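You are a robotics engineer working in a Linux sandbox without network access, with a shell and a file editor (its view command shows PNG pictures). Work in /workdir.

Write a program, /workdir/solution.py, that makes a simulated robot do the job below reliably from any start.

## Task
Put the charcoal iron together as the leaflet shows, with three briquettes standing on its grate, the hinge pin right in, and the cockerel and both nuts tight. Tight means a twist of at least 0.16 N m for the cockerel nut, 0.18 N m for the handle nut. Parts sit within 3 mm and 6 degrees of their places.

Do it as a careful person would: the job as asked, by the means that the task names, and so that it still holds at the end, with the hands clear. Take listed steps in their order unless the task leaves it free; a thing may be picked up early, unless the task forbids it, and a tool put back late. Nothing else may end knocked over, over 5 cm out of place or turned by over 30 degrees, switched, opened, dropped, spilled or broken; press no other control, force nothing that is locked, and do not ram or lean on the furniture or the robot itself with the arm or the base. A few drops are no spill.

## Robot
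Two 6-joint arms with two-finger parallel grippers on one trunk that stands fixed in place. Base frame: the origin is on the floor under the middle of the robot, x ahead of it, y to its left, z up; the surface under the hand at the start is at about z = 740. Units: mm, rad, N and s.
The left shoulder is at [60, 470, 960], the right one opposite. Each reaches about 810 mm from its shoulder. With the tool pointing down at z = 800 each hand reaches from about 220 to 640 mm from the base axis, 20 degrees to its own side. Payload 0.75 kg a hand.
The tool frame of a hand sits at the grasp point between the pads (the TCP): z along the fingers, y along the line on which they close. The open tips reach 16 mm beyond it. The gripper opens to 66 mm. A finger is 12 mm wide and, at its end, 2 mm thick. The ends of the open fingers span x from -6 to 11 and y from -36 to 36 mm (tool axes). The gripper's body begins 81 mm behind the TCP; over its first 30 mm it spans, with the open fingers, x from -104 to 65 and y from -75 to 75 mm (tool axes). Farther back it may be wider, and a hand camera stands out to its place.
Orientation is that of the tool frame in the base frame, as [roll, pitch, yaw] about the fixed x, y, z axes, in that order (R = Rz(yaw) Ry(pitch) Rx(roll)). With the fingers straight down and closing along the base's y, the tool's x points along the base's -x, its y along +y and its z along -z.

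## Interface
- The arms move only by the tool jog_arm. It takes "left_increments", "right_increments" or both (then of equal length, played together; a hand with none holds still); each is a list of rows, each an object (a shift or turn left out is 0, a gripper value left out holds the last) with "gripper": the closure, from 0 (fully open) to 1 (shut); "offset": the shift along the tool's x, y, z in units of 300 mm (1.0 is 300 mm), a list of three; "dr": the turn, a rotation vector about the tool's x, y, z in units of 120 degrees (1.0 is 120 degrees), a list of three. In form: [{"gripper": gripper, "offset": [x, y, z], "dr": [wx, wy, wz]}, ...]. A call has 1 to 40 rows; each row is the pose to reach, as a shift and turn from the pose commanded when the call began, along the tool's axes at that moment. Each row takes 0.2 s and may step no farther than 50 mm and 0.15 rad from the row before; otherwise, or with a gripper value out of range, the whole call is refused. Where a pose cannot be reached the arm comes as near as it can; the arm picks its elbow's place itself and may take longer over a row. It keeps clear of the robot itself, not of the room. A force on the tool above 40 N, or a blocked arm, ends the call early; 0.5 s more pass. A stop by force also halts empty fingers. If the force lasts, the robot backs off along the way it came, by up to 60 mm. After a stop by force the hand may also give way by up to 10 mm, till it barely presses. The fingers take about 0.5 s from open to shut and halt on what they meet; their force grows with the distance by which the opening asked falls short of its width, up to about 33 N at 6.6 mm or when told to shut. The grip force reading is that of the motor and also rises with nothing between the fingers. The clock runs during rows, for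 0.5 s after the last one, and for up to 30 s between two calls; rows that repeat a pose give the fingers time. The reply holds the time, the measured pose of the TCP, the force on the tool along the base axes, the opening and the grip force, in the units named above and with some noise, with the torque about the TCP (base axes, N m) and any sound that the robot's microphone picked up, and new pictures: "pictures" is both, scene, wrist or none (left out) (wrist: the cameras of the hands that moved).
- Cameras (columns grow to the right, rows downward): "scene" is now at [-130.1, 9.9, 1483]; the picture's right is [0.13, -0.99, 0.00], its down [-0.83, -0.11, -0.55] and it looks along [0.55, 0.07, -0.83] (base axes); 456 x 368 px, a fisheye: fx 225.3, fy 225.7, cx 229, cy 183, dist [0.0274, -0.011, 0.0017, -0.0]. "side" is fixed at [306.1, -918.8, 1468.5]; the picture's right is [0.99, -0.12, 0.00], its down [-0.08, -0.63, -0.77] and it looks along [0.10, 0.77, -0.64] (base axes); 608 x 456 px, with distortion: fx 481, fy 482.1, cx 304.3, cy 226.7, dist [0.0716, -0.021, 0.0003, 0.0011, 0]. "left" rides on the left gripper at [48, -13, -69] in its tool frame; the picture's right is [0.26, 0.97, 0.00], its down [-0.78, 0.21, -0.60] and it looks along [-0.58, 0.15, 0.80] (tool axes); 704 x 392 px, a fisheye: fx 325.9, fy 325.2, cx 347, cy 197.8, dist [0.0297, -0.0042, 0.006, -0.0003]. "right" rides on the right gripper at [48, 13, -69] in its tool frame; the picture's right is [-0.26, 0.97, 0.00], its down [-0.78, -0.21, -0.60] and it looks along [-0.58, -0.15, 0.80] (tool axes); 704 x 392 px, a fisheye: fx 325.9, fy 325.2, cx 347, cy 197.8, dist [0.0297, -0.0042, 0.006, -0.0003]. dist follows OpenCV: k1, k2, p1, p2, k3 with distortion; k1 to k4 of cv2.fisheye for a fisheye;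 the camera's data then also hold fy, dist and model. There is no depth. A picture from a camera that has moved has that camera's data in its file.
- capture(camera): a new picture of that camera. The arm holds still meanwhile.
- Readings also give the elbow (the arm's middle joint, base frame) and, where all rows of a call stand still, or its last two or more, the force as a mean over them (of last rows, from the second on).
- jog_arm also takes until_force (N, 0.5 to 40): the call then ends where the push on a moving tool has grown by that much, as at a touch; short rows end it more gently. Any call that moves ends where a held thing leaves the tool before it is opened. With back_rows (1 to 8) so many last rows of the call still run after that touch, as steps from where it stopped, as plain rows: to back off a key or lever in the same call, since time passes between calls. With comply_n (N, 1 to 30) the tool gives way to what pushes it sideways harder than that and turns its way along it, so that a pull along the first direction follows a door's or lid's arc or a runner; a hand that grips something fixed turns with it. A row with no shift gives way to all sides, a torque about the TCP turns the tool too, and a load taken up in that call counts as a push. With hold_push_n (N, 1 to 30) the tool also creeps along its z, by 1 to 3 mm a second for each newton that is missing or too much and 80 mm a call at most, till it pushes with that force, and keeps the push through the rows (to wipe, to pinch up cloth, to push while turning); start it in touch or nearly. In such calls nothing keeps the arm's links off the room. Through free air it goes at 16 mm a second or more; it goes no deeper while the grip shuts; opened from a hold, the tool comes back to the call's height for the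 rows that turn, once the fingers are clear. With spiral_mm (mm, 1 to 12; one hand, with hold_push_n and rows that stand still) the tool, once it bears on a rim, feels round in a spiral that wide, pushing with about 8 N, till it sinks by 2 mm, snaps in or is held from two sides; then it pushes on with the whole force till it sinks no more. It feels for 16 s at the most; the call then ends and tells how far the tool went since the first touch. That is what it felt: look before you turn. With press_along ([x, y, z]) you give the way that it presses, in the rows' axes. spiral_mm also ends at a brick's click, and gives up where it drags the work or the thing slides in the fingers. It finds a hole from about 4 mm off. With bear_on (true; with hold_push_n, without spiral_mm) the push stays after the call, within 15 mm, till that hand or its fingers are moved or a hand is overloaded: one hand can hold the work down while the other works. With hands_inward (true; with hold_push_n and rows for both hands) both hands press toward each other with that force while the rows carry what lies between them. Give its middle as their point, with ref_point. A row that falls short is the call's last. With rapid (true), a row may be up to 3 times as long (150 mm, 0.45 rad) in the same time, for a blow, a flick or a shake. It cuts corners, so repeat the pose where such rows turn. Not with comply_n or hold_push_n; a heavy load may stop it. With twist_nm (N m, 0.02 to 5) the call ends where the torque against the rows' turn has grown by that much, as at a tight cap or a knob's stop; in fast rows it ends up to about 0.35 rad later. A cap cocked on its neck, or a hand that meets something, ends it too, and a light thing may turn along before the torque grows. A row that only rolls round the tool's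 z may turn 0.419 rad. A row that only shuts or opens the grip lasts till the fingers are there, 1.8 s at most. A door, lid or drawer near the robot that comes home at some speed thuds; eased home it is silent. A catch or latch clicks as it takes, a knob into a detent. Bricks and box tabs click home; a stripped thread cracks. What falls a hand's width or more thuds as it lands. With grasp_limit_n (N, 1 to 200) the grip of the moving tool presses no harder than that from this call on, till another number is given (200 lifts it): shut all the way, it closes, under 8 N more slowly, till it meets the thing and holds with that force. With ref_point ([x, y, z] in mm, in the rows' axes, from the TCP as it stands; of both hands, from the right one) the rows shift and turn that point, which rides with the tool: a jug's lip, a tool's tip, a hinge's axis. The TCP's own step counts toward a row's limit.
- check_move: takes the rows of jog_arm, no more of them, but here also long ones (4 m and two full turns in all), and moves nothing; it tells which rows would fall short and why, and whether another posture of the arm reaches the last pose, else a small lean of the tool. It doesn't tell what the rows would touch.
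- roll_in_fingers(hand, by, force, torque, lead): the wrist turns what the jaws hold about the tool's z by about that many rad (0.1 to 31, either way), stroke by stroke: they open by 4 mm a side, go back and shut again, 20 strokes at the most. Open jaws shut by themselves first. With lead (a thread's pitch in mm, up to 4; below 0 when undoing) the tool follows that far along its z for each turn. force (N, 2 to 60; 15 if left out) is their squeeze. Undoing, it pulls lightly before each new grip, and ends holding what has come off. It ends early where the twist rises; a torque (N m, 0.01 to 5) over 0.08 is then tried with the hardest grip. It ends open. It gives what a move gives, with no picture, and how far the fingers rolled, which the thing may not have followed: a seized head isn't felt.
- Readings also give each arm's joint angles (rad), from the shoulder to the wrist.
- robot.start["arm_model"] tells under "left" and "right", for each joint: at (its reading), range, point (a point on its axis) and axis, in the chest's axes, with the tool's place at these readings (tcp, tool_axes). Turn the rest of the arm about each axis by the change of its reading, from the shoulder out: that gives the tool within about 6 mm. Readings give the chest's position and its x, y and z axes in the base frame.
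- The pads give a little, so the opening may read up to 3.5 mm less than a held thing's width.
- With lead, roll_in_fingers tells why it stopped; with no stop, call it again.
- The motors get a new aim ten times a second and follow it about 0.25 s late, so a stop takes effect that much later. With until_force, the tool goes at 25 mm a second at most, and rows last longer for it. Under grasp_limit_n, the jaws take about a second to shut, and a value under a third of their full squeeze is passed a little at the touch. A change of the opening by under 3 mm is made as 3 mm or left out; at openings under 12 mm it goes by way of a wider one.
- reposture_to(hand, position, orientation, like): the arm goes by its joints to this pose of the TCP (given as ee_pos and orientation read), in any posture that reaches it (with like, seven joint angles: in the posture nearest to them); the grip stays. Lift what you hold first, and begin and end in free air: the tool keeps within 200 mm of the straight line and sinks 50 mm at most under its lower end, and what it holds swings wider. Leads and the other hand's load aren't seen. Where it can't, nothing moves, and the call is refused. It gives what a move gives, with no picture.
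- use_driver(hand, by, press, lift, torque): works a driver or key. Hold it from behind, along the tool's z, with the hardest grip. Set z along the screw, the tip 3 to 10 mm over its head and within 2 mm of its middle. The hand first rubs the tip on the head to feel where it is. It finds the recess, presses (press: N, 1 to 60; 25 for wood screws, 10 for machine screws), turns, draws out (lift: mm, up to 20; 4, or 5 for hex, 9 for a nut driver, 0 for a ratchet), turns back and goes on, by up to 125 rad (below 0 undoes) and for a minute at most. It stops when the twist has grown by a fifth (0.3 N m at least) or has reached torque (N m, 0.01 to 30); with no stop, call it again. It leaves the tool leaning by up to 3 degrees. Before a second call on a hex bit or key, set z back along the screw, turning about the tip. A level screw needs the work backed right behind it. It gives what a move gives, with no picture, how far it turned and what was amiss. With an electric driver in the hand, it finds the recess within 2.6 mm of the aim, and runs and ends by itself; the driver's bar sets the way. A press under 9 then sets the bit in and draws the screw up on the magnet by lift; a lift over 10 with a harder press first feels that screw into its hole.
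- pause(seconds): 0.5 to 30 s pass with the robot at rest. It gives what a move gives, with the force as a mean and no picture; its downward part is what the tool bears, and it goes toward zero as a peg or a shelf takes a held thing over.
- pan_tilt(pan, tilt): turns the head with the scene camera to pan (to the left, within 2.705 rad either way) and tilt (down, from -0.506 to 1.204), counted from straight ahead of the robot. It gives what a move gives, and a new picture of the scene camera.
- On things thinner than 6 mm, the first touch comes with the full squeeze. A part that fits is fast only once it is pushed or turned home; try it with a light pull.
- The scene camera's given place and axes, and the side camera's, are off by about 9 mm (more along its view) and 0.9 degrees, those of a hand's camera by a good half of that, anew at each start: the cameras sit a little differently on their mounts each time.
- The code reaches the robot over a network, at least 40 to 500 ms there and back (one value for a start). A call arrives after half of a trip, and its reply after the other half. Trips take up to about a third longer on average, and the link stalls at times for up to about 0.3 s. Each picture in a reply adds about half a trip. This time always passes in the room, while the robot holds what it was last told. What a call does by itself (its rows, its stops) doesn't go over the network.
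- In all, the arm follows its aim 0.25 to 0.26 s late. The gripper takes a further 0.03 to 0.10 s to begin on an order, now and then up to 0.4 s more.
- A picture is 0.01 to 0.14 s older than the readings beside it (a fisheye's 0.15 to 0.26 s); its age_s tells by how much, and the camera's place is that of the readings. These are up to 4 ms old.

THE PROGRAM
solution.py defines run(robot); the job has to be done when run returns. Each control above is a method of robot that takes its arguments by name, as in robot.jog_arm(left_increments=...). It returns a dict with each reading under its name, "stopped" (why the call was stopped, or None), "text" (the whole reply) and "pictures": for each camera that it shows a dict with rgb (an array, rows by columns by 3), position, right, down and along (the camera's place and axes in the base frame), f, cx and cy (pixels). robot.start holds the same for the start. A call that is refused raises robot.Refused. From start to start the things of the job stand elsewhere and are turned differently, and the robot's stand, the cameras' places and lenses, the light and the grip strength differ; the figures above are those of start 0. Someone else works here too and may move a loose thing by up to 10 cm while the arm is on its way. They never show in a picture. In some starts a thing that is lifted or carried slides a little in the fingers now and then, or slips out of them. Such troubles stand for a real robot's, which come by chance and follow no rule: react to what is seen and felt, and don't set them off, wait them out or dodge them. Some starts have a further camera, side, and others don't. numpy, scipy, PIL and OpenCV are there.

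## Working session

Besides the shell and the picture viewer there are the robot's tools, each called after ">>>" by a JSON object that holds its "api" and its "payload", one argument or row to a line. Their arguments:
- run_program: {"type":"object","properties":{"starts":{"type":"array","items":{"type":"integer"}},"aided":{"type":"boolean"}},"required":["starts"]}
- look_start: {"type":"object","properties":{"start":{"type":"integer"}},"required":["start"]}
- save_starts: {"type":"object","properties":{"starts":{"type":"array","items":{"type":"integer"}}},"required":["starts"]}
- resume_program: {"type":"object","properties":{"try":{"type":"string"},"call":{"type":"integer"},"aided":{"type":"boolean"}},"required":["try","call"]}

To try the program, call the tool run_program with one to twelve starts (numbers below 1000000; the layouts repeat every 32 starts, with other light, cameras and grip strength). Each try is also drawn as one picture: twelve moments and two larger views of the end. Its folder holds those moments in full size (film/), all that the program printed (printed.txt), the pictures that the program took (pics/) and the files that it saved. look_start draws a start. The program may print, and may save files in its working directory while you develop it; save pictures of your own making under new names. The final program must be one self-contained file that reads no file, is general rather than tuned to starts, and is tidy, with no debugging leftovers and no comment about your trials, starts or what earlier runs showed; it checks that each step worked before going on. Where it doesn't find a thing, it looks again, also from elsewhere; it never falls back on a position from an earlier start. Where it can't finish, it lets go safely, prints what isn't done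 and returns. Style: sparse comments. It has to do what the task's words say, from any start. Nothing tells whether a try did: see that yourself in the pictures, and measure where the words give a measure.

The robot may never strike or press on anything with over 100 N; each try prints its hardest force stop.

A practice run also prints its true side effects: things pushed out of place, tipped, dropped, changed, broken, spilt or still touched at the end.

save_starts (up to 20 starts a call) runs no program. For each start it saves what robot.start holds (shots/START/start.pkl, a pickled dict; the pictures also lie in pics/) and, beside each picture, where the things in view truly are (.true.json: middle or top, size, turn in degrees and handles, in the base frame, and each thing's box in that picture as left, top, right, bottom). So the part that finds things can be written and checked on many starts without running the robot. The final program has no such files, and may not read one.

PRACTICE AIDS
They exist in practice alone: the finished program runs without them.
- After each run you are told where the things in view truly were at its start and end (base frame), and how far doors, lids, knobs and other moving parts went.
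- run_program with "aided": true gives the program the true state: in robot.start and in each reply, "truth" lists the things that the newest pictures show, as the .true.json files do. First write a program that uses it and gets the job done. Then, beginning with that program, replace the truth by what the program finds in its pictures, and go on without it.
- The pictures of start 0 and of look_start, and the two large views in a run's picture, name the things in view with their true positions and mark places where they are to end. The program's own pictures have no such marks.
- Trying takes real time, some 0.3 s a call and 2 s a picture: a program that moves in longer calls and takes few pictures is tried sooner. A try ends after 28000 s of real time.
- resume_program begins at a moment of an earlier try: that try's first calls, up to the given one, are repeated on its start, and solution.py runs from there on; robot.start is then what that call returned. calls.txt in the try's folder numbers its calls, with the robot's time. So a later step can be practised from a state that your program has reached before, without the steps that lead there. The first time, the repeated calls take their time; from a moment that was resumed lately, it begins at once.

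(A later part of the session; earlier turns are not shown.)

```bash
cd /workdir; cat src/j_hands.py; cat devtail.py; cat sheet.py
```

```text
# Taking parts and putting them down

class Hands(Planner):
    def glide(self, arm, T, step=12, **options):
        arm.regain_step()
        arm.glide(T, step, **options)
        self.require_free(arm)

    def rise(self, arm, height, rest=3, pictures="wrist"):
        arm.regain_step()
        self.glide(arm, shift(z=height) @ forward(arm.side, arm.goal), 11, rest=rest, pictures=pictures)

    def spread_for(self, arm, thing, grip, tool):
        """How wide the fingers may stand round a thing."""
        gaps = self.gaps(arm, LIFTS @ tool, grip.opening, skip=[thing])
        return grip.opening if min(gap.min() for key, gap in gaps.items() if key) > 1.5 else grip.release

    def reach(self, thing, arm, grip, same):
        """Brings the open fingers round a thing."""
        def aim(height=0):
            return shift(z=height) @ thing.pose @ same @ grip.T

        first = FIRST_LOOK[0] @ aim() @ FIRST_LOOK[1]
        self.failures[arm, grip] += 0.7
        self.travel(arm, first, OPEN if self.room(arm, first[None], OPEN)[0] > 5 else grip.opening)
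        if not self.look(arm, thing):
            self.lose(thing.root)
            raise Trouble(f"the {thing.kind.name} is not where it was")
        for height in (28, 12):
            opening = self.spread_for(arm, thing, grip, aim())
            if arm.solve(LIFTS @ aim())[1].min() < 0 or self.room(arm, LIFTS @ aim(), opening, skip=[thing]).min() < -0.8:
                raise Trouble(f"there is no room to grip the {thing.kind.name}")
            arm.tune()
            self.glide(arm, aim(height), 20, opening=opening, rest=3, pictures="wrist")
            self.look(arm, thing, only=True)
        for height in (4, 0):
            arm.tune()
            self.glide(arm, aim(height), 5)
        TRACE(self, 'reached', arm, arm.miss(grip.pads))
        if norm(arm.miss(grip.pads)) > 3.5:
            self.rise(arm, 30)
            raise Trouble(f"the fingers did not get round the {thing.kind.name}")

    def close(self, arm, kind, grip):
        arm.grip(0, grasp_limit_n=kind.squeeze)
        TRACE(self, 'close', arm, grip)
        if not -4.5 < arm.gap - grip.width < 3:
            arm.grip(max(grip.opening, min(arm.gap + 6, OPEN)))
            self.rise(arm, 30)
            raise Trouble(f"the {kind.name} was not gripped well")

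    def grasp(self, thing, arm, grip, same):
        self.reach(thing, arm, grip, same)
        self.close(arm, thing.kind, grip)
        pads = same @ grip.T @ grip.pads
        off = untwist(inv(arm.pose @ grip.pads) @ thing.pose @ pads) * [1, 0, 1, 0, 1, 0]
        self.put(thing, arm, grip.pads @ twist(off) @ inv(pads), (0.7, 0.3, 0.7), (1, 2, 1))
        arm.held, thing.grip, arm.width = thing, grip, arm.gap

    def take(self, thing, link):
        self.grasp(thing, link.arm, link.grip, link.same)
        self.rise(link.arm, 55)
        self.inspect(link.arm)
        self.failures[link.arm, link.grip] -= 0.7

    def inspect(self, arm, *wanted, only=False):
        """Looks at what the hand holds, and at other things."""
        if arm.emptied:
            raise Trouble(f"the {arm.held.kind.name} slipped out")
        return self.look(arm, *wanted, only=only)

    def bear(self, arm, aim, point, way_out, depths=(1, 3.5, 6, 8.5, 11)):
        """Moves on in small steps till the load bears on something, and tells how far short of the aim that is."""
        short = np.inf
        for depth in depths:
            self.glide(arm, frame(-depth * way_out) @ aim, 4)
            before, short = short, (arm.pose @ point - aim @ point)[:3, 3] @ way_out
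            if before - short < 1 and short + depth > 1.8:
                break
        TRACE(self, 'bear', arm, short, arm.miss(point))
        return short

    def let_go(self, arm, opening, way_out):
        """Takes the push off what the hand holds and opens the fingers."""
        push = min(arm.miss() @ way_out + 1, 0)
        self.glide(arm, frame(-push * way_out) @ forward(arm.side, arm.goal), 4, rest=1)
        arm.grip(opening)
        arm.held = None

    def set_down(self, thing, link):
        arm = thing.parent

        def aim(height=0):
            return shift(z=height) @ link.pose @ inv(thing.local)

        self.travel(arm, aim(40))
        self.inspect(arm)
        if min(gap[0] for key, gap in self.gaps(arm, aim()[None], thing.grip.release, thing).items() if key) < -1:
            self.shunned.append(carry(link.pose, thing.shape.corners))
            raise Trouble(f"the place for the {thing.kind.name} is taken")
        for height in (14, 5):
            arm.tune()
            self.glide(arm, aim(height))
        if abs(self.bear(arm, aim(), PAD, Z)) > 7:
            self.shunned.append(carry(link.pose, thing.shape.corners))
            self.rise(arm, 50)
            raise Trouble(f"the {thing.kind.name} did not come down on the table")
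        rest = frame((arm.pose @ thing.local - link.pose)[:3, 3] * [1, 1, 0]) @ link.pose
        self.let_go(arm, self.spread_for(arm, thing, thing.grip, aim()), Z)
        self.put(thing, None, rest, (2, 2, 0.4), (0.3, 0.3, 3))
        self.rise(arm, 50)
        if not self.look(arm, thing):
            self.lose(thing)

    def rake(self, thing):
        """Hooks the nearer end of a long thing with the shut fingers, and swings it toward the arm."""
        arm = self.arms[int(thing.centre[1] < 0)]
        inward = unit((shoulder(arm.side) - thing.centre) * [1, 1, 0])
        yaw, lean = mesh(range(0, 360, 90), range(15, 48, 4))
        tools = attitude(heading(-inward) + yaw, lean, heading(-inward)) @ shift(-3.4, 0, -16)
        for height in (60, 20, 0):
            along, across = (axis * np.sign(axis @ inward) for axis in thing.pose[:3, :2].T)
            tip = thing.centre + (thing.shape.half[0] - 18) * along - (thing.shape.half[1] + 12) * across - 6 * Z
            ways = frame(tip + [60 * Z, 0 * Z, 55 * across, 55 * across + 50 * Z])[:, None] @ tools
            free = np.min([self.room(arm, T, 0, skip=[thing]) for T in ways], 0) > 2
            best = (free & (arm.solve(ways)[1].min(0) > 0.02)).argmax()
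            if not free[best] or arm.solve(ways[:, best])[1].min() < 0.02:
                raise Trouble(f"the {thing.kind.name} is out of reach")
            if height == 60:
                self.travel(arm, ways[0, best], 0)
                self.look(arm, thing)
                tools = tools[best, None]
            else:
                arm.tune()
                self.glide(arm, shift(z=height) @ ways[1, 0])
        self.glide(arm, ways[2, 0], 6)
        self.glide(arm, frame(-6 * across) @ ways[2, 0])
        self.rise(arm, 50)
        self.lose(thing)

    def drag(self, body, move):
        arm, grip = move.arm, move.grip
        path = inv(body.pose) @ move.path
        top = self.lidded() or body
        self.reach(top, arm, grip, inv(top.pose) @ body.pose)
        self.close(arm, BODY, grip)
        hold = inv(body.pose) @ forward(arm.side, arm.goal)
        tools = np.concatenate([[body.pose], body.pose @ path]) @ hold
        tools = np.concatenate([blend(a, b, [0.5, 1]) for a, b in zip(tools, tools[1:])])
        arm.play(arm.solve(tools)[0], rest=2)
        for _ in range(2):
            TRACE(self, 'drag', arm)
            lag = (tools[-1] - arm.pose)[:3, 3] * [1, 1, 0]
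            if not arm.halted and 5 < norm(lag) and norm(arm.miss() + lag) < 75:
                arm.glide(frame(lag) @ forward(arm.side, arm.goal), 7)
        T = arm.pose @ inv(hold)
        point = carry(hold, grip.pads[:3, 3]) * [1, 1, 0]
        T = shift(*carry(T, point)[:2], TABLE) @ turn(Z, heading(T[:, 0])) @ frame(-point)
        self.put(body, None, T, (3, 3, 0.4), (0.2, 0.2, 0.5))
        A = adjoint(frame(point))
        self.P[body.slot, body.slot] += A @ spread(0, (0, 0, 7)) @ A.T
        arm.glide(T @ hold, 7)
        arm.grip(grip.opening + 6)
        self.rise(arm, 60)
        seen = self.look(arm, top)
        self.travel(arm, next(self.outlooks(arm, top.pose[:3] @ np.r_[FOOTING, 1], 240), arm.pose), OPEN)
        if not self.look(arm, top) and not seen:
            self.lose(body)
        TRACE(self, 'dragged', body, move, T)
        self.failures[arm, grip] -= 0.7


# ---- dev only
import pickle,os,time,glob,json,traceback
cv2.setNumThreads(1)
np.set_printoptions(linewidth=200,suppress=True,precision=1)
class Recorder:
    def __init__(s,robot,n=0):
        s.robot=robot;s.start=robot.start;s.Refused=robot.Refused;s.n=n;s.log=[];s.keep('start',{},robot.start)
    def keep(s,name,kw,r):
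        s.last=r;r=dict(r);r['pictures']={k:{a:b for a,b in p.items() if a!='rgb'} for k,p in r.get('pictures',{}).items()}
        s.log.append(dict(n=s.n,name=name,kw=kw,reply=r))
    def __getattr__(s,name):
        def f(**kw):
            s.n+=1;r=getattr(s.robot,name)(**kw);s.keep(name,kw,r);return r
        return f
    def save(s): pickle.dump(s.log,open('log.pkl','wb'))
KINDS=[k for f in FAMILIES for k in f]+[STAND,LEAFLET]
GRIPID={id(g):(k.name,i) for k in KINDS for i,g in enumerate(k.grips)}
class Pk(pickle.Pickler):
    def persistent_id(s,o):
        if isinstance(o,Kind): return 'K',o.name
        if isinstance(o,Step): return 'T',STEPS.index(o)
        if isinstance(o,type) and issubclass(o,Exception): return 'N',''
        if isinstance(o,Shape): return next(('S',k.name) for k in KINDS if k.shape is o)
        if isinstance(o,(View,Recorder)): return 'N',''
        if isinstance(o,Grip) and id(o) in GRIPID: return 'G',GRIPID[id(o)]
        if isinstance(o,type) and o.__name__ in('Job','Arm','Thing','Grip','Fitting'): return 'C',o.__name__
class Unpk(pickle.Unpickler):
    def persistent_load(s,p):
        K={k.name:k for k in KINDS}
        return STEPS[p[1]] if p[0]=='T' else K[p[1]] if p[0]=='K' else K[p[1]].shape if p[0]=='S' else K[p[1][0]].grips[min(p[1][1],len(K[p[1][0]].grips)-1)] if p[0]=='G' else globals()[p[1]] if p[0]=='C' else None
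def draw(w,v,z=1.,g=.7):
    im=cv2.resize((255*(v.rgb/255.)**g).astype(np.uint8)[...,::-1],None,fx=z,fy=z,interpolation=cv2.INTER_CUBIC);b=inv(w.camera(v))
    for t in w.things:
        if t.kind in FIXED or norm(carry(b,t.centre))>330: continue
        T=b@t.pose;e=(v.whole if t.parent is v.arm else v).edges_of(t.shape,T,[(o.shape,b@o.pose) for o in w.things if o is not t],pitch=5);uv=v.project(carry(T,e.P))
        for (x,y),r in zip((uv+.5)*z-.5,e.rim): cv2.circle(im,(int(x*16),int(y*16)),10,((0,0,255) if r else (0,255,0)) if t in v.seen else (255,0,0),-1,16,4)
    return im[::-1,::-1].copy()
def fmt(a):
    if isinstance(a,Arm): return f"{a.name[0]} gap{a.gap:.1f} F{a.force.round()}"
    if isinstance(a,Thing): return a.kind.name+str(a.centre.round())
    if isinstance(a,Grip): return f"w{a.width}"
    if isinstance(a,(float,np.floating)): return f"{a:.1f}"
    return str(a)
def say(*a):
    print(f"{R.n} {R.last['time']:.0f}s",*[fmt(x) for x in a],file=LOG,flush=True)
def ckname(r): return f"{r['time']:.0f}_{r['left_ee_pos'][0]:.0f}_{r['right_ee_pos'][0]:.0f}"
class Stop(Exception): pass
def TRACE(w,what,*a):
    if what=='step':
        for arm in w.arms: arm.reply=dict(arm.reply,pictures={})
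        w.call=R.n;w.sig=np.r_[R.last['time'],R.last['left_ee_pos'],R.last['right_ee_pos']]
        os.makedirs('ck',exist_ok=True);Pk(open(f'ck/{R.n}.pkl','wb')).dump(w);np.save(f'ck/{R.n}.npy',w.sig)
        say('== CK',len(w.fitted),f'cpu{time.process_time():.0f}')
        if len(w.fitted)>=STOP_AT: raise Stop
        if STOP_HELD and len(w.fitted)>=STOP_AT-1 and any(a.held and a.held.grip.final for a in w.arms): raise Stop
    elif what=='look':
        v,wanted,seen=a;os.makedirs('dbg',exist_ok=True)
        cv2.imwrite(f'dbg/{R.n:04d}.jpg',draw(w,v,1.5),[cv2.IMWRITE_JPEG_QUALITY,88])
        ts=list(wanted)+[t for t in [v.arm.held] if t and t not in wanted]
        say('look',v.arm.name[0],*[f"{t.kind.name}:{v.seen[t].score:.2f}/{v.seen[t].share:.2f}{v.seen[t].error[:3]}{v.seen[t].error[3:]/DEG}" if t in v.seen else t.kind.name+':-' for t in ts])
    elif what=='identify': say('identify missing',[k.name for k in w.missing()])
    elif what=='plan': say('plan',a[0],' '.join(f"{l.arm.name[0]}{angle((l.pose@l.grip.T)[:3,2],-Z):.0f}@{carry(l.pose,a[0].shape.centre)[:2].round()}" for l in a[1]) if a[1] else 'NONE')
    elif what=='drags':
        at=lambda T:f"{carry(T,FOOTING)[:2].round()}{heading(T[:,0]):.0f}"
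        say('drags',at(a[0].pose),*[f"{d.arm.name[0]}{d.grip.T[:2,3].round()}n{len(d.path)}->{at(d.path[-1])}c{int(d.crowd).bit_count()}" for d in a[1]])
    elif what=='dragged':
        at=lambda T:f"{carry(T,FOOTING)[:2].round()}{heading(T[:,0]):.0f}"
        say('dragged',at(a[0].pose),'hand',at(a[2]),'plan',at(a[1].path[-1]))
    elif what=='drag': say(what,a[0],a[0].miss(),untwist(inv(forward(a[0].side,a[0].goal))@a[0].pose)[3:]/DEG,a[0].reply['stopped'])
    elif what=='seated': say(what,a[0],a[1][:3],a[1][3:]/DEG,f'score{a[2].score:.2f} n{a[2].count:.0f} share{a[2].share:.2f}')
    else: say(what,*a)
_print=print
def print(*a,**k):
    if 'file' in k: return _print(*a,**k)
    _print(f"{R.n} {R.last['time']:.0f}s",*a);say('!!',*a)
def run(robot):
    global R,LOG
    LOG=open('trace.txt','w');R=Recorder(robot);job=None
    if robot.start['time']>5:
        r=robot.start;sig=np.r_[r['time'],r['left_ee_pos'],r['right_ee_pos']]
        fs=sorted(glob.glob('/workdir/runs/*/ck/*.npy'),key=os.path.getmtime)[::-1]
        f=min(fs,key=lambda f:norm((np.load(f)-sig)*([.02]+[1]*6)).round(1));_print('resume',f[14:],norm(np.load(f)-sig).round(1))
        job=Unpk(open(f[:-3]+'pkl','rb')).load();R.n=job.call;job.setbacks=Trouble,robot.Refused;job.pending=getattr(job,'pending',None)
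        for a in job.arms: a.robot=R;a.take(dict(r,pictures={}));a.drag=DRAG.copy() if '016_' in f else a.drag;a.sag=a.sag*('016_' not in f)
    try:
        job=job or Job(R);done=job.work();job.retire();_print('FINISHED' if done else 'GAVE UP')
    except Stop: pass
    except Exception: say(traceback.format_exc());_print(traceback.format_exc()[-400:])
    finally: R.save();_print('fitted',len(job.fitted),'calls',R.n,'t',R.last['time'],'cpu',round(time.process_time()))
import sys,cv2,numpy as np,glob
# sheet.py run n1,n2,.. [crop x0,y0,x1,y1 of 1056x588] [scale]
run=glob.glob(f'/workdir/runs/{sys.argv[1]}*')[0] if '_' not in sys.argv[1] else f'/workdir/runs/{sys.argv[1]}'
c=list(map(int,sys.argv[3].split(','))) if len(sys.argv)>3 else [230,60,830,520];z=float(sys.argv[4]) if len(sys.argv)>4 else 1
ims=[]
for n in sys.argv[2].split(','):
    im=cv2.imread(f'{run}/dbg/{int(n):04d}.jpg')[c[1]:c[3],c[0]:c[2]];im=cv2.resize(im,None,fx=z,fy=z,interpolation=cv2.INTER_AREA if z<1 else cv2.INTER_CUBIC).copy()
    cv2.putText(im,n,(5,20),0,.7,(255,255,255),2);ims.append(im)
k=max(1,1850//ims[0].shape[1]);k=min(k,len(ims));ims+=[ims[0]*0]*(-len(ims)%k)
cv2.imwrite('/workdir/v/a.png',np.vstack([np.hstack(ims[i:i+k]) for i in range(0,len(ims),k)]))
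```

```bash
cd /workdir; cat src/h_shop.py; cat src/d_view.py
```

```text
# Moving the hands among the things, and looking at them

MARGIN = 3  # kept free round the gripper's body, where that can be done


def separation(a, A, pitch, b, B):
    """The gap between shape a at each of the poses A and shape b at B."""
    T = inv(B) @ A
    gap = b.distance(carry(T, a.centre[None])) - a.radius
    near = gap < 25
    if near.any():
        gap[near] = np.minimum(b.distance(carry(T[near], a.skin(pitch))), a.distance(carry(inv(T[near]), b.corners)))
    return gap


class Shop(World):
    def __init__(self, robot):
        super().__init__(robot)
        self.parked, self.last_view, self.lost, self.margin = set(), None, [], MARGIN

    def gaps(self, arm, tools, opening, load=None, skip=()):
        """The room that a hand and its load have at each pose, by obstacle; None is the table and the walls."""
        parts = [(finger_shape(round(opening)), tools, 5, 0), (palm_shape(arm.side), tools, 14, self.margin)]
        if load:
            parts.append((load.shape, tools @ load.local, 7, 0))
        obstacles = {t: (t.shape, t.pose) for t in self.things if t is not load and t not in skip}
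        obstacles[PLATFORM] = PLATFORM, np.eye(4)
        gaps = {key: np.min([separation(a, A, pitch, *obstacle) - margin for a, A, pitch, margin in parts], 0)
                for key, obstacle in obstacles.items()}
        corners = np.concatenate([carry(A, a.corners) for a, A, *_ in parts], 1)
        gaps[None] = np.minimum(corners - self.bounds[0], self.bounds[1] - corners).min((1, 2))
        return gaps

    def room(self, arm, tools, opening, load=None, skip=()):
        return np.min(list(self.gaps(arm, tools, opening, load, skip).values()), 0)

    def route(self, arm, end, opening):
        """The joints along a free way up, across and down."""
        def room(path):
            return self.room(arm, forward(arm.side, path), opening, arm.held).min()

        start, step = arm.goal, 32 if arm.held else 42
        ends = forward(arm.side, [start, end])
        first, last = np.minimum([room([start]), room([end])], 4) - 1
        best = -12, None
        for detour in ([], [PARKED]):
            for level in (0, 820, 860, 900, 950, 1000, 1060):
                lifts = np.maximum(level - ends[:, 2, 3], 0)
                raised = drawn_in(arm.side, shift(z=lifts) @ ends, arm.weight)
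                raised = arm.solve(np.where(lifts[:, None, None] > 0, raised, ends))[0]
                a, b = (np.clip(q, arm.low + arm.offsets, HIGH + arm.offsets) if abs(q - p).max() < 1.5 else p
                        for q, p in zip(raised, (start, end)))
                corners = [a, *detour, b]
                up, down = arm.between(start, a, step, True), arm.between(b, end, step, True)
                across = np.concatenate([[a], *(arm.between(*leg, step) for leg in zip(corners, corners[1:]))])
                spare = min(room(up) - first, room(down) - last, room(across) - 15)
                best = max(best, (spare, [*up, *across[1:], *down]), key=lambda option: option[0])
                if spare >= 0:
                    return best[1]
            if best[0] > -5:
                break
        if best[1] is None:
            raise Trouble("no free way for the hand")
        return best[1]

    def go(self, arm, T, opening=None, **options):
        arm.regain_step()
        arm.unlearn()
        arm.play(self.route(arm, arm.solve(T)[0], arm.gap if arm.held else max(arm.opening, opening or 0)), opening, **options)
        self.require_free(arm)

    def require_free(self, arm):
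        if arm.halted:
            raise Trouble(f"the {arm.name} arm was halted: {arm.reply['stopped'] or 'out of reach'}")

    def park(self, arm):
        if arm not in self.parked:
            self.go(arm, forward(arm.side, PARKED))
            self.parked.add(arm)

    def come_in(self):
        """Brings in the hands that start far out. An upper arm that leans back first turns away from the wall's shelf."""
        for arm in self.arms[::-1]:
            arm.regain_step()
            leaning = arm.read[1] < min(arm.low[1] - 0.1, 0)
            corners = [arm.goal, *([np.r_[1.05, q[1:]] for q in (arm.goal, PARKED)] if leaning else [PARKED])]
            if leaning or arm.side > 0 or arm.pose[1, 3] > 440:
                arm.play(np.concatenate([arm.between(*leg, 38) for leg in zip(corners, corners[1:])]))
        self.parked.add(self.arms[1])

    def travel(self, arm, T, opening=None):
        """Takes a hand to a pose for a look, with the other one out of the way."""
        self.park(self.arms[arm.side < 0])
        self.parked.discard(arm)
        self.go(arm, T, opening, rest=3, pictures="wrist")

    def snap(self, arm):
        if arm.name not in arm.reply["pictures"]:
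            arm.play([arm.goal], rest=2, pictures="wrist")
        moved = abs(arm.read - arm.read_at_picture).sum()
        self.P[arm.slot, arm.slot] += np.eye(6) * (0.08 * DEG) ** 2 * (moved + 0.03)
        self.last_view = self.open_view(arm)
        arm.read_at_picture, arm.reply = arm.read, dict(arm.reply, pictures={})
        return self.last_view

    def look(self, arm, *wanted, only=False):
        """Updates all that shows in a new picture, and tells whether the wanted things are seen in it."""
        view = self.snap(arm)
        eye = self.camera(view)[:3, 3]
        for thing in sorted(self.things, key=lambda t: norm(t.centre - eye) / t.shape.radius):
            if not only and thing.kind is not LEAFLET and thing not in wanted and thing is not arm.held:
                fit = self.match(view, thing)
                plain = fit.share > 0.7 and fit.count > 70 and thing.parent is None
                thing.misses = 0 if fit.good else thing.misses + plain
        seen = [self.spot(view, thing) for thing in wanted if thing is not arm.held]
        if arm.held:
            seen.append(self.spot(view, arm.held) or arm.held not in wanted)
        for thing in [t for t in self.things if t.misses > 1 and t.kind not in FIXED]:
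            self.lose(thing)
        TRACE(self, 'look', view, wanted, seen)
        return all(seen)

    def spot(self, view, thing):
        """Fits a thing that matters now, also if it has shifted somewhat."""
        if thing.parent is view.arm:
            slight, wide = ((0.15, 0.05, 0.15), (0.1, 0.4, 0.1)), ((4, 0.5, 4), (2, 12, 2))
        else:
            slight, wide = ((0.2, 0.2, 0.05), (0.05, 0.05, 0.2)), ((7, 7, 0.3), (0.3, 0.3, 10))
        self.loosen(thing.root, *slight)
        before = self.remember()
        near = self.match(view, thing)
        if near.good and near.score > 0.6 and near.doubt < 8:
            return True
        after = self.remember()
        self.restore(before)
        self.loosen(thing.root, *wide)
        far = self.match(view, thing)
        if far.good and far.score > max(0.42, near.good * near.score + 0.09):
            return True
        self.restore(after)
        return near.good and near.score > 0.38

    def lose(self, thing):
        TRACE(self, 'lost', thing)
        if isinstance(thing.parent, Arm):
            thing.parent.held = None
        self.lost.append(thing.centre)
        self.things.remove(thing)
        thing.parent, thing.local = None, shift(z=-1e4)

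    def visible(self, view, T, thing):
        """How many pixels of a thing's outline a picture like this one would show from the tool pose T."""
        arm = view.arm
        back = inv(T @ arm.mount)
        others = [(t.shape, back @ (T @ t.local if t is arm.held else t.pose)) for t in self.things if t is not thing]
        others = [(s, U) for s, U in others if overlap(s, U, thing.shape, back @ thing.pose)]
        return 8 * view.edges_of(thing.shape, back @ thing.pose, others, 8).rim.sum()

    def outlooks(self, arm, point, distance, earlier=(), slant=0):
        """Free tool poses, best first, from which the camera sees a point at a slant, unlike the earlier pictures."""
        yaw, lean, toward, farther = mesh(np.arange(-180, 180, 20), [10, 24, 38], np.arange(0, 360, 45), [1, 1.3, 1.7])
        R = attitude(yaw, lean, toward)
        camera = R @ arm.mount
        sight = camera[:, :3, :3] @ unit(np.array([0, -0.08, 1]))
        T = frame(point - (distance * farther)[:, None] * sight - camera[:, :3, 3], R[:, :3, :3])
        q, slack = arm.solve(T)
        cost = 4 * (1 - np.cos((angle(sight, -Z) - slant) * DEG)) + 1.5 * farther
        cost += 0.25 * norm(q - arm.joints, axis=1) + 0.01 / np.maximum(slack, 0.01)
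        for view in earlier:
            cost += 0.6 * np.exp(-norm(q - view.read, axis=1) ** 2 / 0.5) * (view.arm is arm)
            cost += np.exp(-norm((T @ arm.mount - self.camera(view))[:, :3, 3], axis=1) / 60)
        order = [i for i in np.argsort(cost) if slack[i] > 0.1]
        for i in range(0, len(order), 40):
            batch = T[order[i:i + 40]]
            yield from batch[self.room(arm, batch, OPEN, arm.held) > 20]

    def glance(self, point, distance, views, arm=None):
        arm = arm or self.arms[int(point[1] < 0)]
        T = next(self.outlooks(arm, np.r_[point[:2], TABLE], distance, views), None)
        if T is not None:
            self.travel(arm, T, None if arm.held else OPEN)
            views.append(self.snap(arm))

    def examine(self, thing):
        """Takes a close look at a thing and what is around it."""
        arm = self.arms[int(thing.centre[1] < 0)]
        self.travel(arm, next(self.outlooks(arm, thing.centre, 180), arm.pose), OPEN)
        if not self.look(arm, thing):
            self.lose(thing)

    def missing(self):
        return [kind for family in FAMILIES for kind in family if len(self.all(kind)) < kind.count]

    def survey(self, distance, aside=0):
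        """Pictures of the whole table."""
        views = []
        for arm in self.arms:
            for x, y in ((340, 470), (600, 480), (620, 260), (360, 250), (340, 30), (540, -10), (470, 140)):
                self.glance(np.array([x + aside, -arm.side * (y + aside)]), distance, views, arm)
        return views

    def identify(self, views, patience=1):
        for family in FAMILIES:
            self.discover(family, views, patience)
        for shield in self.all(SHIELD):
            if shield.parent is None and shield.centre[2] > TABLE + 13 and not self.all(STAND):
                self.add(STAND, shift(*shield.centre[:2], TABLE) @ turn(Z, heading(shield.pose[:, 0])), (2, 2, 0.3), (0.2, 0.2, 2))
        TRACE(self, 'identify', views)

    def first_survey(self):
        self.come_in()
        views = self.survey(340)
        for family in FAMILIES[:2]:
            self.discover(family, views)
        self.map_room(views)
        self.identify(views)
        self.identify(views, 2)
        if self.missing():
            self.identify(views + self.survey(250, 40), 2)

    def recover_lost(self):
        """Looks for the things that were not where they had been, first around there."""
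        for point in self.lost:
            views = [self.last_view]
            for distance, dx, dy in ((280, 0, 0), (330, 0, 0), (250, 70, 70), (250, -70, -70), (250, 70, -70), (250, -70, 70)):
                if self.missing():
                    self.glance(point[:2] + [dx, dy], distance, views)
                    for thing in self.things:
                        if thing.kind is not LEAFLET:
                            self.match(views[-1], thing)
                    self.identify(views[-3:])
        self.lost = []

    def need(self, kind):
        """A loose thing of this kind."""
        for attempt in range(3):
            self.recover_lost()
            loose = [t for t in self.all(kind) if not isinstance(t.parent, Thing)]
            if loose:
                return min(loose, key=lambda t: (t.parent is None, norm(t.centre - [350, 0, TABLE])))
            if attempt < 2:
                self.identify(self.survey(300 - 70 * attempt, 60 * attempt - 30), 3)
        raise Trouble(f"the {kind.name} was not found")


# Pictures

def camera_pose(picture):
    axes = np.array([picture["right"], picture["down"], picture["along"]]).T
    return frame(picture["position"], Rotation.from_matrix(axes).as_matrix())


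def soft(x):
    return 1 / (1 + np.exp(-np.clip(x, -30, 30)))


def pick(image, uv):
    """An image's values at any array of pixel positions."""
    flat = np.float32(uv).reshape(-1, 2)
    n = len(flat)
    flat = np.concatenate([flat, np.zeros((-n % 256 + 256, 2), np.float32)]).reshape(-1, 256, 2)
    out = cv2.remap(image, flat, None, cv2.INTER_LINEAR, borderMode=cv2.BORDER_REPLICATE)
    return out.reshape(-1, *image.shape[2:])[:n].reshape(uv.shape[:-1] + image.shape[2:]) / np.float32(255)


def backdrop(image, mask, default):
    """The smooth level of an image where the mask is set, spread over the rest."""
    pair = cv2.resize(np.float32(np.dstack([image * mask, mask])), None, fx=0.125, fy=0.125, interpolation=cv2.INTER_AREA)
    pair = cv2.GaussianBlur(pair, (0, 0), 3) + 0.1 * cv2.GaussianBlur(pair, (0, 0), 10)
    return cv2.resize((pair[..., 0] + 0.002 * default) / (pair[..., 1] + 0.002), image.shape[::-1])


class View:
    """A fisheye picture, with maps of its edges and of how much each pixel looks like each material."""

    def __init__(self, picture, tint=None):
        self.f = np.array([picture["f"], picture["fy"]])
        self.c = np.array([picture["cx"], picture["cy"]])
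        self.k = np.array(picture["dist"])
        self.rgb = picture["rgb"]
        self.size = np.array(self.rgb.shape[1::-1])
        pixels = np.dstack(np.indices(self.rgb.shape[:2])[::-1])
        self.free = np.uint8(255) * (norm((pixels - self.c) / self.f, axis=2) < 1.04)
        self.coarse = self.rays(pixels[1::4, 1::4] + 0.5).reshape(-1, 3)

        rgb = cv2.GaussianBlur(np.float32(self.rgb), (0, 0), 0.85) + 4
        self.slope = [np.int16(cv2.Sobel(rgb, cv2.CV_32F, *d, ksize=1) * 127.5) for d in ((1, 0), (0, 1))]
        light = rgb.mean(2)
        u, v = np.log(rgb[..., 0] / rgb[..., 1]), np.log(rgb[..., 1] / rgb[..., 2])
        if tint is None:
            table = (light > 110) & (u > -0.03) & (u < 0.2) & (v > 0.13) & (v < 0.36)
            tint = (np.median(u[table]), np.median(v[table])) if table.sum() > 500 else (0.1, 0.22)
        self.tint = tint
        u, v = u - tint[0], v - tint[1]
        table = (light > 80) & (abs(u) < 0.06) & (abs(v + 0.02) < 0.08)
        light = light / (np.median(light[table]) if table.sum() > 500 else 180)
        table &= light > 0.7
        u, v = u - backdrop(u, table, 0), v - backdrop(v, table, 0)
        wood = soft((u - 0.11) / 0.025) * soft((0.2 - v + u) / 0.05) * soft((v - u + 0.16) / 0.04)
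        light = light / backdrop(light, table | ((wood > 0.5) & (light > 0.6)), 1)
        lit = soft((light - 0.16) / 0.03)
        brass, red = soft((v - u - 0.2) / 0.05), soft((u - 0.38 - 0.3 * np.maximum(v - 0.3, 0)) / 0.05)
        self.light = np.uint8(255 * np.minimum(light, 1))
        self.like = np.uint8(255 * np.array([
            soft((0.66 - light) / 0.05) * soft((0.17 - v) / 0.04) * soft((0.2 - u) / 0.04) * soft((u + 0.2) / 0.03),
            np.maximum(soft((-0.07 - v) / 0.018), soft((0.72 - light) / 0.04) * (1 - brass) * (1 - red)),
            brass * lit, red * lit, wood * soft((light - 0.33) / 0.05),
            soft((0.08 - abs(u)) / 0.015) * soft((0.09 - abs(v - 0.02)) / 0.015) * soft((light - 0.5) / 0.05),
            soft((0.62 - light / cv2.morphologyEx(light, cv2.MORPH_CLOSE, np.ones((9, 9)))) / 0.06)]))

    def project(self, P):
        r = np.hypot(P[..., 0], P[..., 1]) + 1e-9
        a = np.minimum(np.arctan2(r, P[..., 2]), 1.7)
        s, k = a * a, self.k
        bent = a * (1 + s * (k[0] + s * (k[1] + s * (k[2] + s * k[3]))))
        return self.c + self.f * P[..., :2] * (bent / r)[..., None]

    def rays(self, uv):
        m = (np.asarray(uv, float) - self.c) / self.f
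        bent = norm(m, axis=-1) + 1e-9
        a, k = bent, self.k
        for _ in range(6):
            s = a * a
            a = bent / (1 + s * (k[0] + s * (k[1] + s * (k[2] + s * k[3]))))
        return np.concatenate([m * (np.sin(a) / bent)[..., None], np.cos(a)[..., None]], -1)

    def shows(self, uv, border=4):
        inside = ((uv > border) & (uv < self.size - 1 - border)).all(-1)
        return inside & (pick(self.free, uv) > 0.9)

    def edges_of(self, shape, T, others=(), pitch=4.0):
        """The visible edge points of a shape at T; T and the other things are in the camera's frame."""
        e = shape.seen_edges(inv(T)[:3, 3], pitch / self.f[0])
        Q = carry(T, e.P)
        keep = self.shows(self.project(Q))
        for other, where in others:
            back = inv(where)
            keep[keep] = ~other.hides(back[:3, 3], carry(back, Q[keep]), 0.3, 0.985)
        e.share = np.full(len(keep), (keep & e.rim).sum() / (e.rim.sum() + 1e-9))
        return SimpleNamespace(**{k: v[keep] for k, v in vars(e).items()})

    def lay(self, e, T):
        """Pixels and outward normals of edge points, and how a shift of a point moves it along that normal."""
        Q = carry(T, e.P)
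        uv = self.project(Q)
        J = np.stack([self.project(Q + 0.01 * a) - uv for a in (X, Y, Z)], -1) / 0.01 @ T[:3, :3]
        run = np.einsum("nij,nj->ni", J, np.cross(e.out, unit(Q) @ T[:3, :3]))
        n = unit(run[:, ::-1] * [1, -1])
        n *= np.sign(np.einsum("ni,nij,nj->n", n, J, e.out))[:, None]
        return uv, n, np.einsum("ni,nij->nj", n, J)

    def nearest_edges(self, e, uv, n, reach):
        """For each point, how far along its normal the likeliest edge lies, and how clear that edge is."""
        steps = np.arange(-np.ceil(reach) - 1, np.ceil(reach) + 1.1, 0.5)
        line = uv[:, None] + n[:, None] * steps[:, None]
        band = line[:, :, None] + (n[:, ::-1] * [1, -1])[:, None, None] * np.array([-1.5, 0, 1.5])[:, None]
        gx, gy = (pick(s, band).mean(2) for s in self.slope)
        nx, ny = n[:, 0, None, None], n[:, 1, None, None]
        across = gx * nx + gy * ny
        g, askew = norm(across, axis=2), norm(gx * ny - gy * nx, axis=2)
        like = np.zeros((2, *g.shape))
        for tone in np.unique(e.tone):
            i = e.tone == tone
            like[:, i] = pick(self.like[tone], np.array([line[i] + n[i, None] * d for d in (-2.5, 2.5)]))
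        inner = 0.08 + 0.92 * np.minimum(*like)
        outer = (0.1 + 0.9 * like[0]) * (1 - 0.6 * like[1])
        outer = np.where((e.tone == STEEL)[:, None], np.maximum(outer, 0.45), outer)
        clear = np.where(e.rim[:, None], outer, np.maximum(0.6 * inner, 0.25 * (e.tone == STEEL)[:, None]))
        clear = clear * g * g / (g * g + 8 + 50 * pick(self.light, line) + 3 * askew * askew) * (pick(self.free, line) > 0.9)
        clear[:, 1:-1] *= (g[:, 1:-1] >= g[:, :-2]) & (g[:, 1:-1] > g[:, 2:])
        best = 1 + np.argmax((clear * (g + 1) ** 0.3 * np.exp(-(steps / reach) ** 2))[:, 1:-1], axis=1)
        i = np.arange(len(uv))
        a, b, c = g[i, best - 1], g[i, best], g[i, best + 1]
        return steps[best] + 0.25 * np.clip((a - c) / (a - 2 * b + c - 1e-6), -1, 1), clear[i, best]

    def covered(self, shapes, grow):
        """The pixels that shapes, posed in the camera's frame and grown by some mm, cover."""
        mask = np.zeros(len(self.coarse), bool)
        for shape, T in shapes:
            back = inv(T)
            mask |= shape.hides(back[:3, 3], carry(back, 2000 * self.coarse), grow)
        mask = np.float32(mask).reshape(self.size[1] // 4, -1)
        return cv2.resize(mask, tuple(self.size), interpolation=cv2.INTER_LINEAR) > 0.2

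    def fit(self, shape, T, prior, cov, others, reaches, pitch):
        """Slides a shape from T onto the picture's edges; cov is the doubt of the prior, in the shape's frame."""
        stiff = np.linalg.inv(cov)
        for step, reach in enumerate(reaches):
            if step % 2 == 0:
                e = self.edges_of(shape, T, others, pitch)
                if e.rim.sum() < 4:
                    return SimpleNamespace(T=T, score=0.0, count=0.0, share=0.0, doubt=0.0)
            uv, n, G = self.lay(e, T)
            d, clear = self.nearest_edges(e, uv, n, reach)
            J = np.c_[G, np.cross(e.P, G)]
            off, x = untwist(inv(prior) @ T), np.zeros(6)
            for _ in range(4):
                r = d - J @ x
                w = clear / (1 + (r / (0.45 * reach)) ** 2) ** 2 / (0.5 + 0.35 * reach) ** 2
                info = J.T @ (J * w[:, None])
                x = np.linalg.solve(info + stiff, J.T @ (w * d) - stiff @ off)
            T = T @ twist(x)
        off = untwist(inv(prior) @ T)
        hit = np.minimum(clear * 1.6, 1) * np.exp(-0.5 * (r / 0.9) ** 2)
        weight = np.where(e.rim, 1, 0.3)
        noise = np.linalg.inv(info + 1e-3 * stiff)
        return SimpleNamespace(T=T, score=hit @ weight / weight.sum(), count=weight.sum() * pitch, share=e.share[0],
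                               doubt=off @ stiff @ off, error=noise @ (info + stiff) @ off, noise=noise)

    def seek(self, shape, T, cov, others=(), pitch=None):
        """The best fit of a shape that is expected at T, searched for as widely as its covariance asks."""
        size = shape.radius * self.f[0] / norm(carry(T, shape.centre))
        pitch = pitch or np.clip(size / 18, 2, 6)
        e = self.edges_of(shape, T, others, 2 * pitch)
        if e.rim.sum() < 3:
            return SimpleNamespace(T=T, score=0.0, count=0.0, share=0.0, doubt=0.0)
        G = self.lay(e, T)[2]
        J = np.c_[G, np.cross(e.P, G)]
        reach = 2.5 * np.sqrt(np.percentile((J @ cov * J).sum(1), 80))
        starts = [T]
        if reach > max(6, min(size / 5, 12)):
            starts += [U for _, U in self.scan(shape, T, min(reach, 90), 2)]
        first = np.clip(reach, 3, np.clip(size / 5, 4, 16))
        reaches = np.geomspace(first, 1.6, 4 if first < 5 else 6 if first < 9 else 10)
        fits = [self.fit(shape, U, T, cov, others, reaches, pitch) for U in starts]
        return max(fits, key=lambda f: f.score * f.count / (f.count + size) - 0.004 * f.doubt)

    def scan(self, shape, T, reach, keep):
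        """The best places of a shape's outline within reach (pixels) of T, as (score, pose)."""
        size = shape.radius * self.f[0] / norm(carry(T, shape.centre))
        e = shape.seen_edges(inv(T)[:3, 3], np.clip(size / 10, 2.5, 30) / self.f[0])
        if e.rim.sum() < 8:
            return []
        uv, n, _ = self.lay(e, T)
        gap = np.clip(size / 14, 2, 5)
        steps = np.arange(-(reach // gap), reach // gap + 1) * gap
        moves = np.stack(np.meshgrid(steps, steps), -1)
        score = np.zeros(moves.shape[:2])
        for tone in np.unique(e.tone[e.rim]):
            i = e.rim & (e.tone == tone)
            at = moves[:, :, None] + uv[i]
            within, beyond = (pick(self.like[tone], at + n[i] * d * gap) for d in (-1, 1))
            score += np.where(self.shows(at, 0), within * (1 - 0.75 * beyond), 0.3).sum(2)
        score /= e.rim.sum()
        peaks = np.argwhere(score >= cv2.dilate(score, np.ones((5, 5))))
        peaks = sorted(peaks, key=lambda p: -score[tuple(p)])[:keep]
        middle = uv.mean(0)
        found = []
        for p in peaks:
            a, b = self.rays(middle), self.rays(middle + moves[tuple(p)])
            found.append((score[tuple(p)], turn(unit(np.cross(a, b)), angle(a, b)) @ T))
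        return found
```

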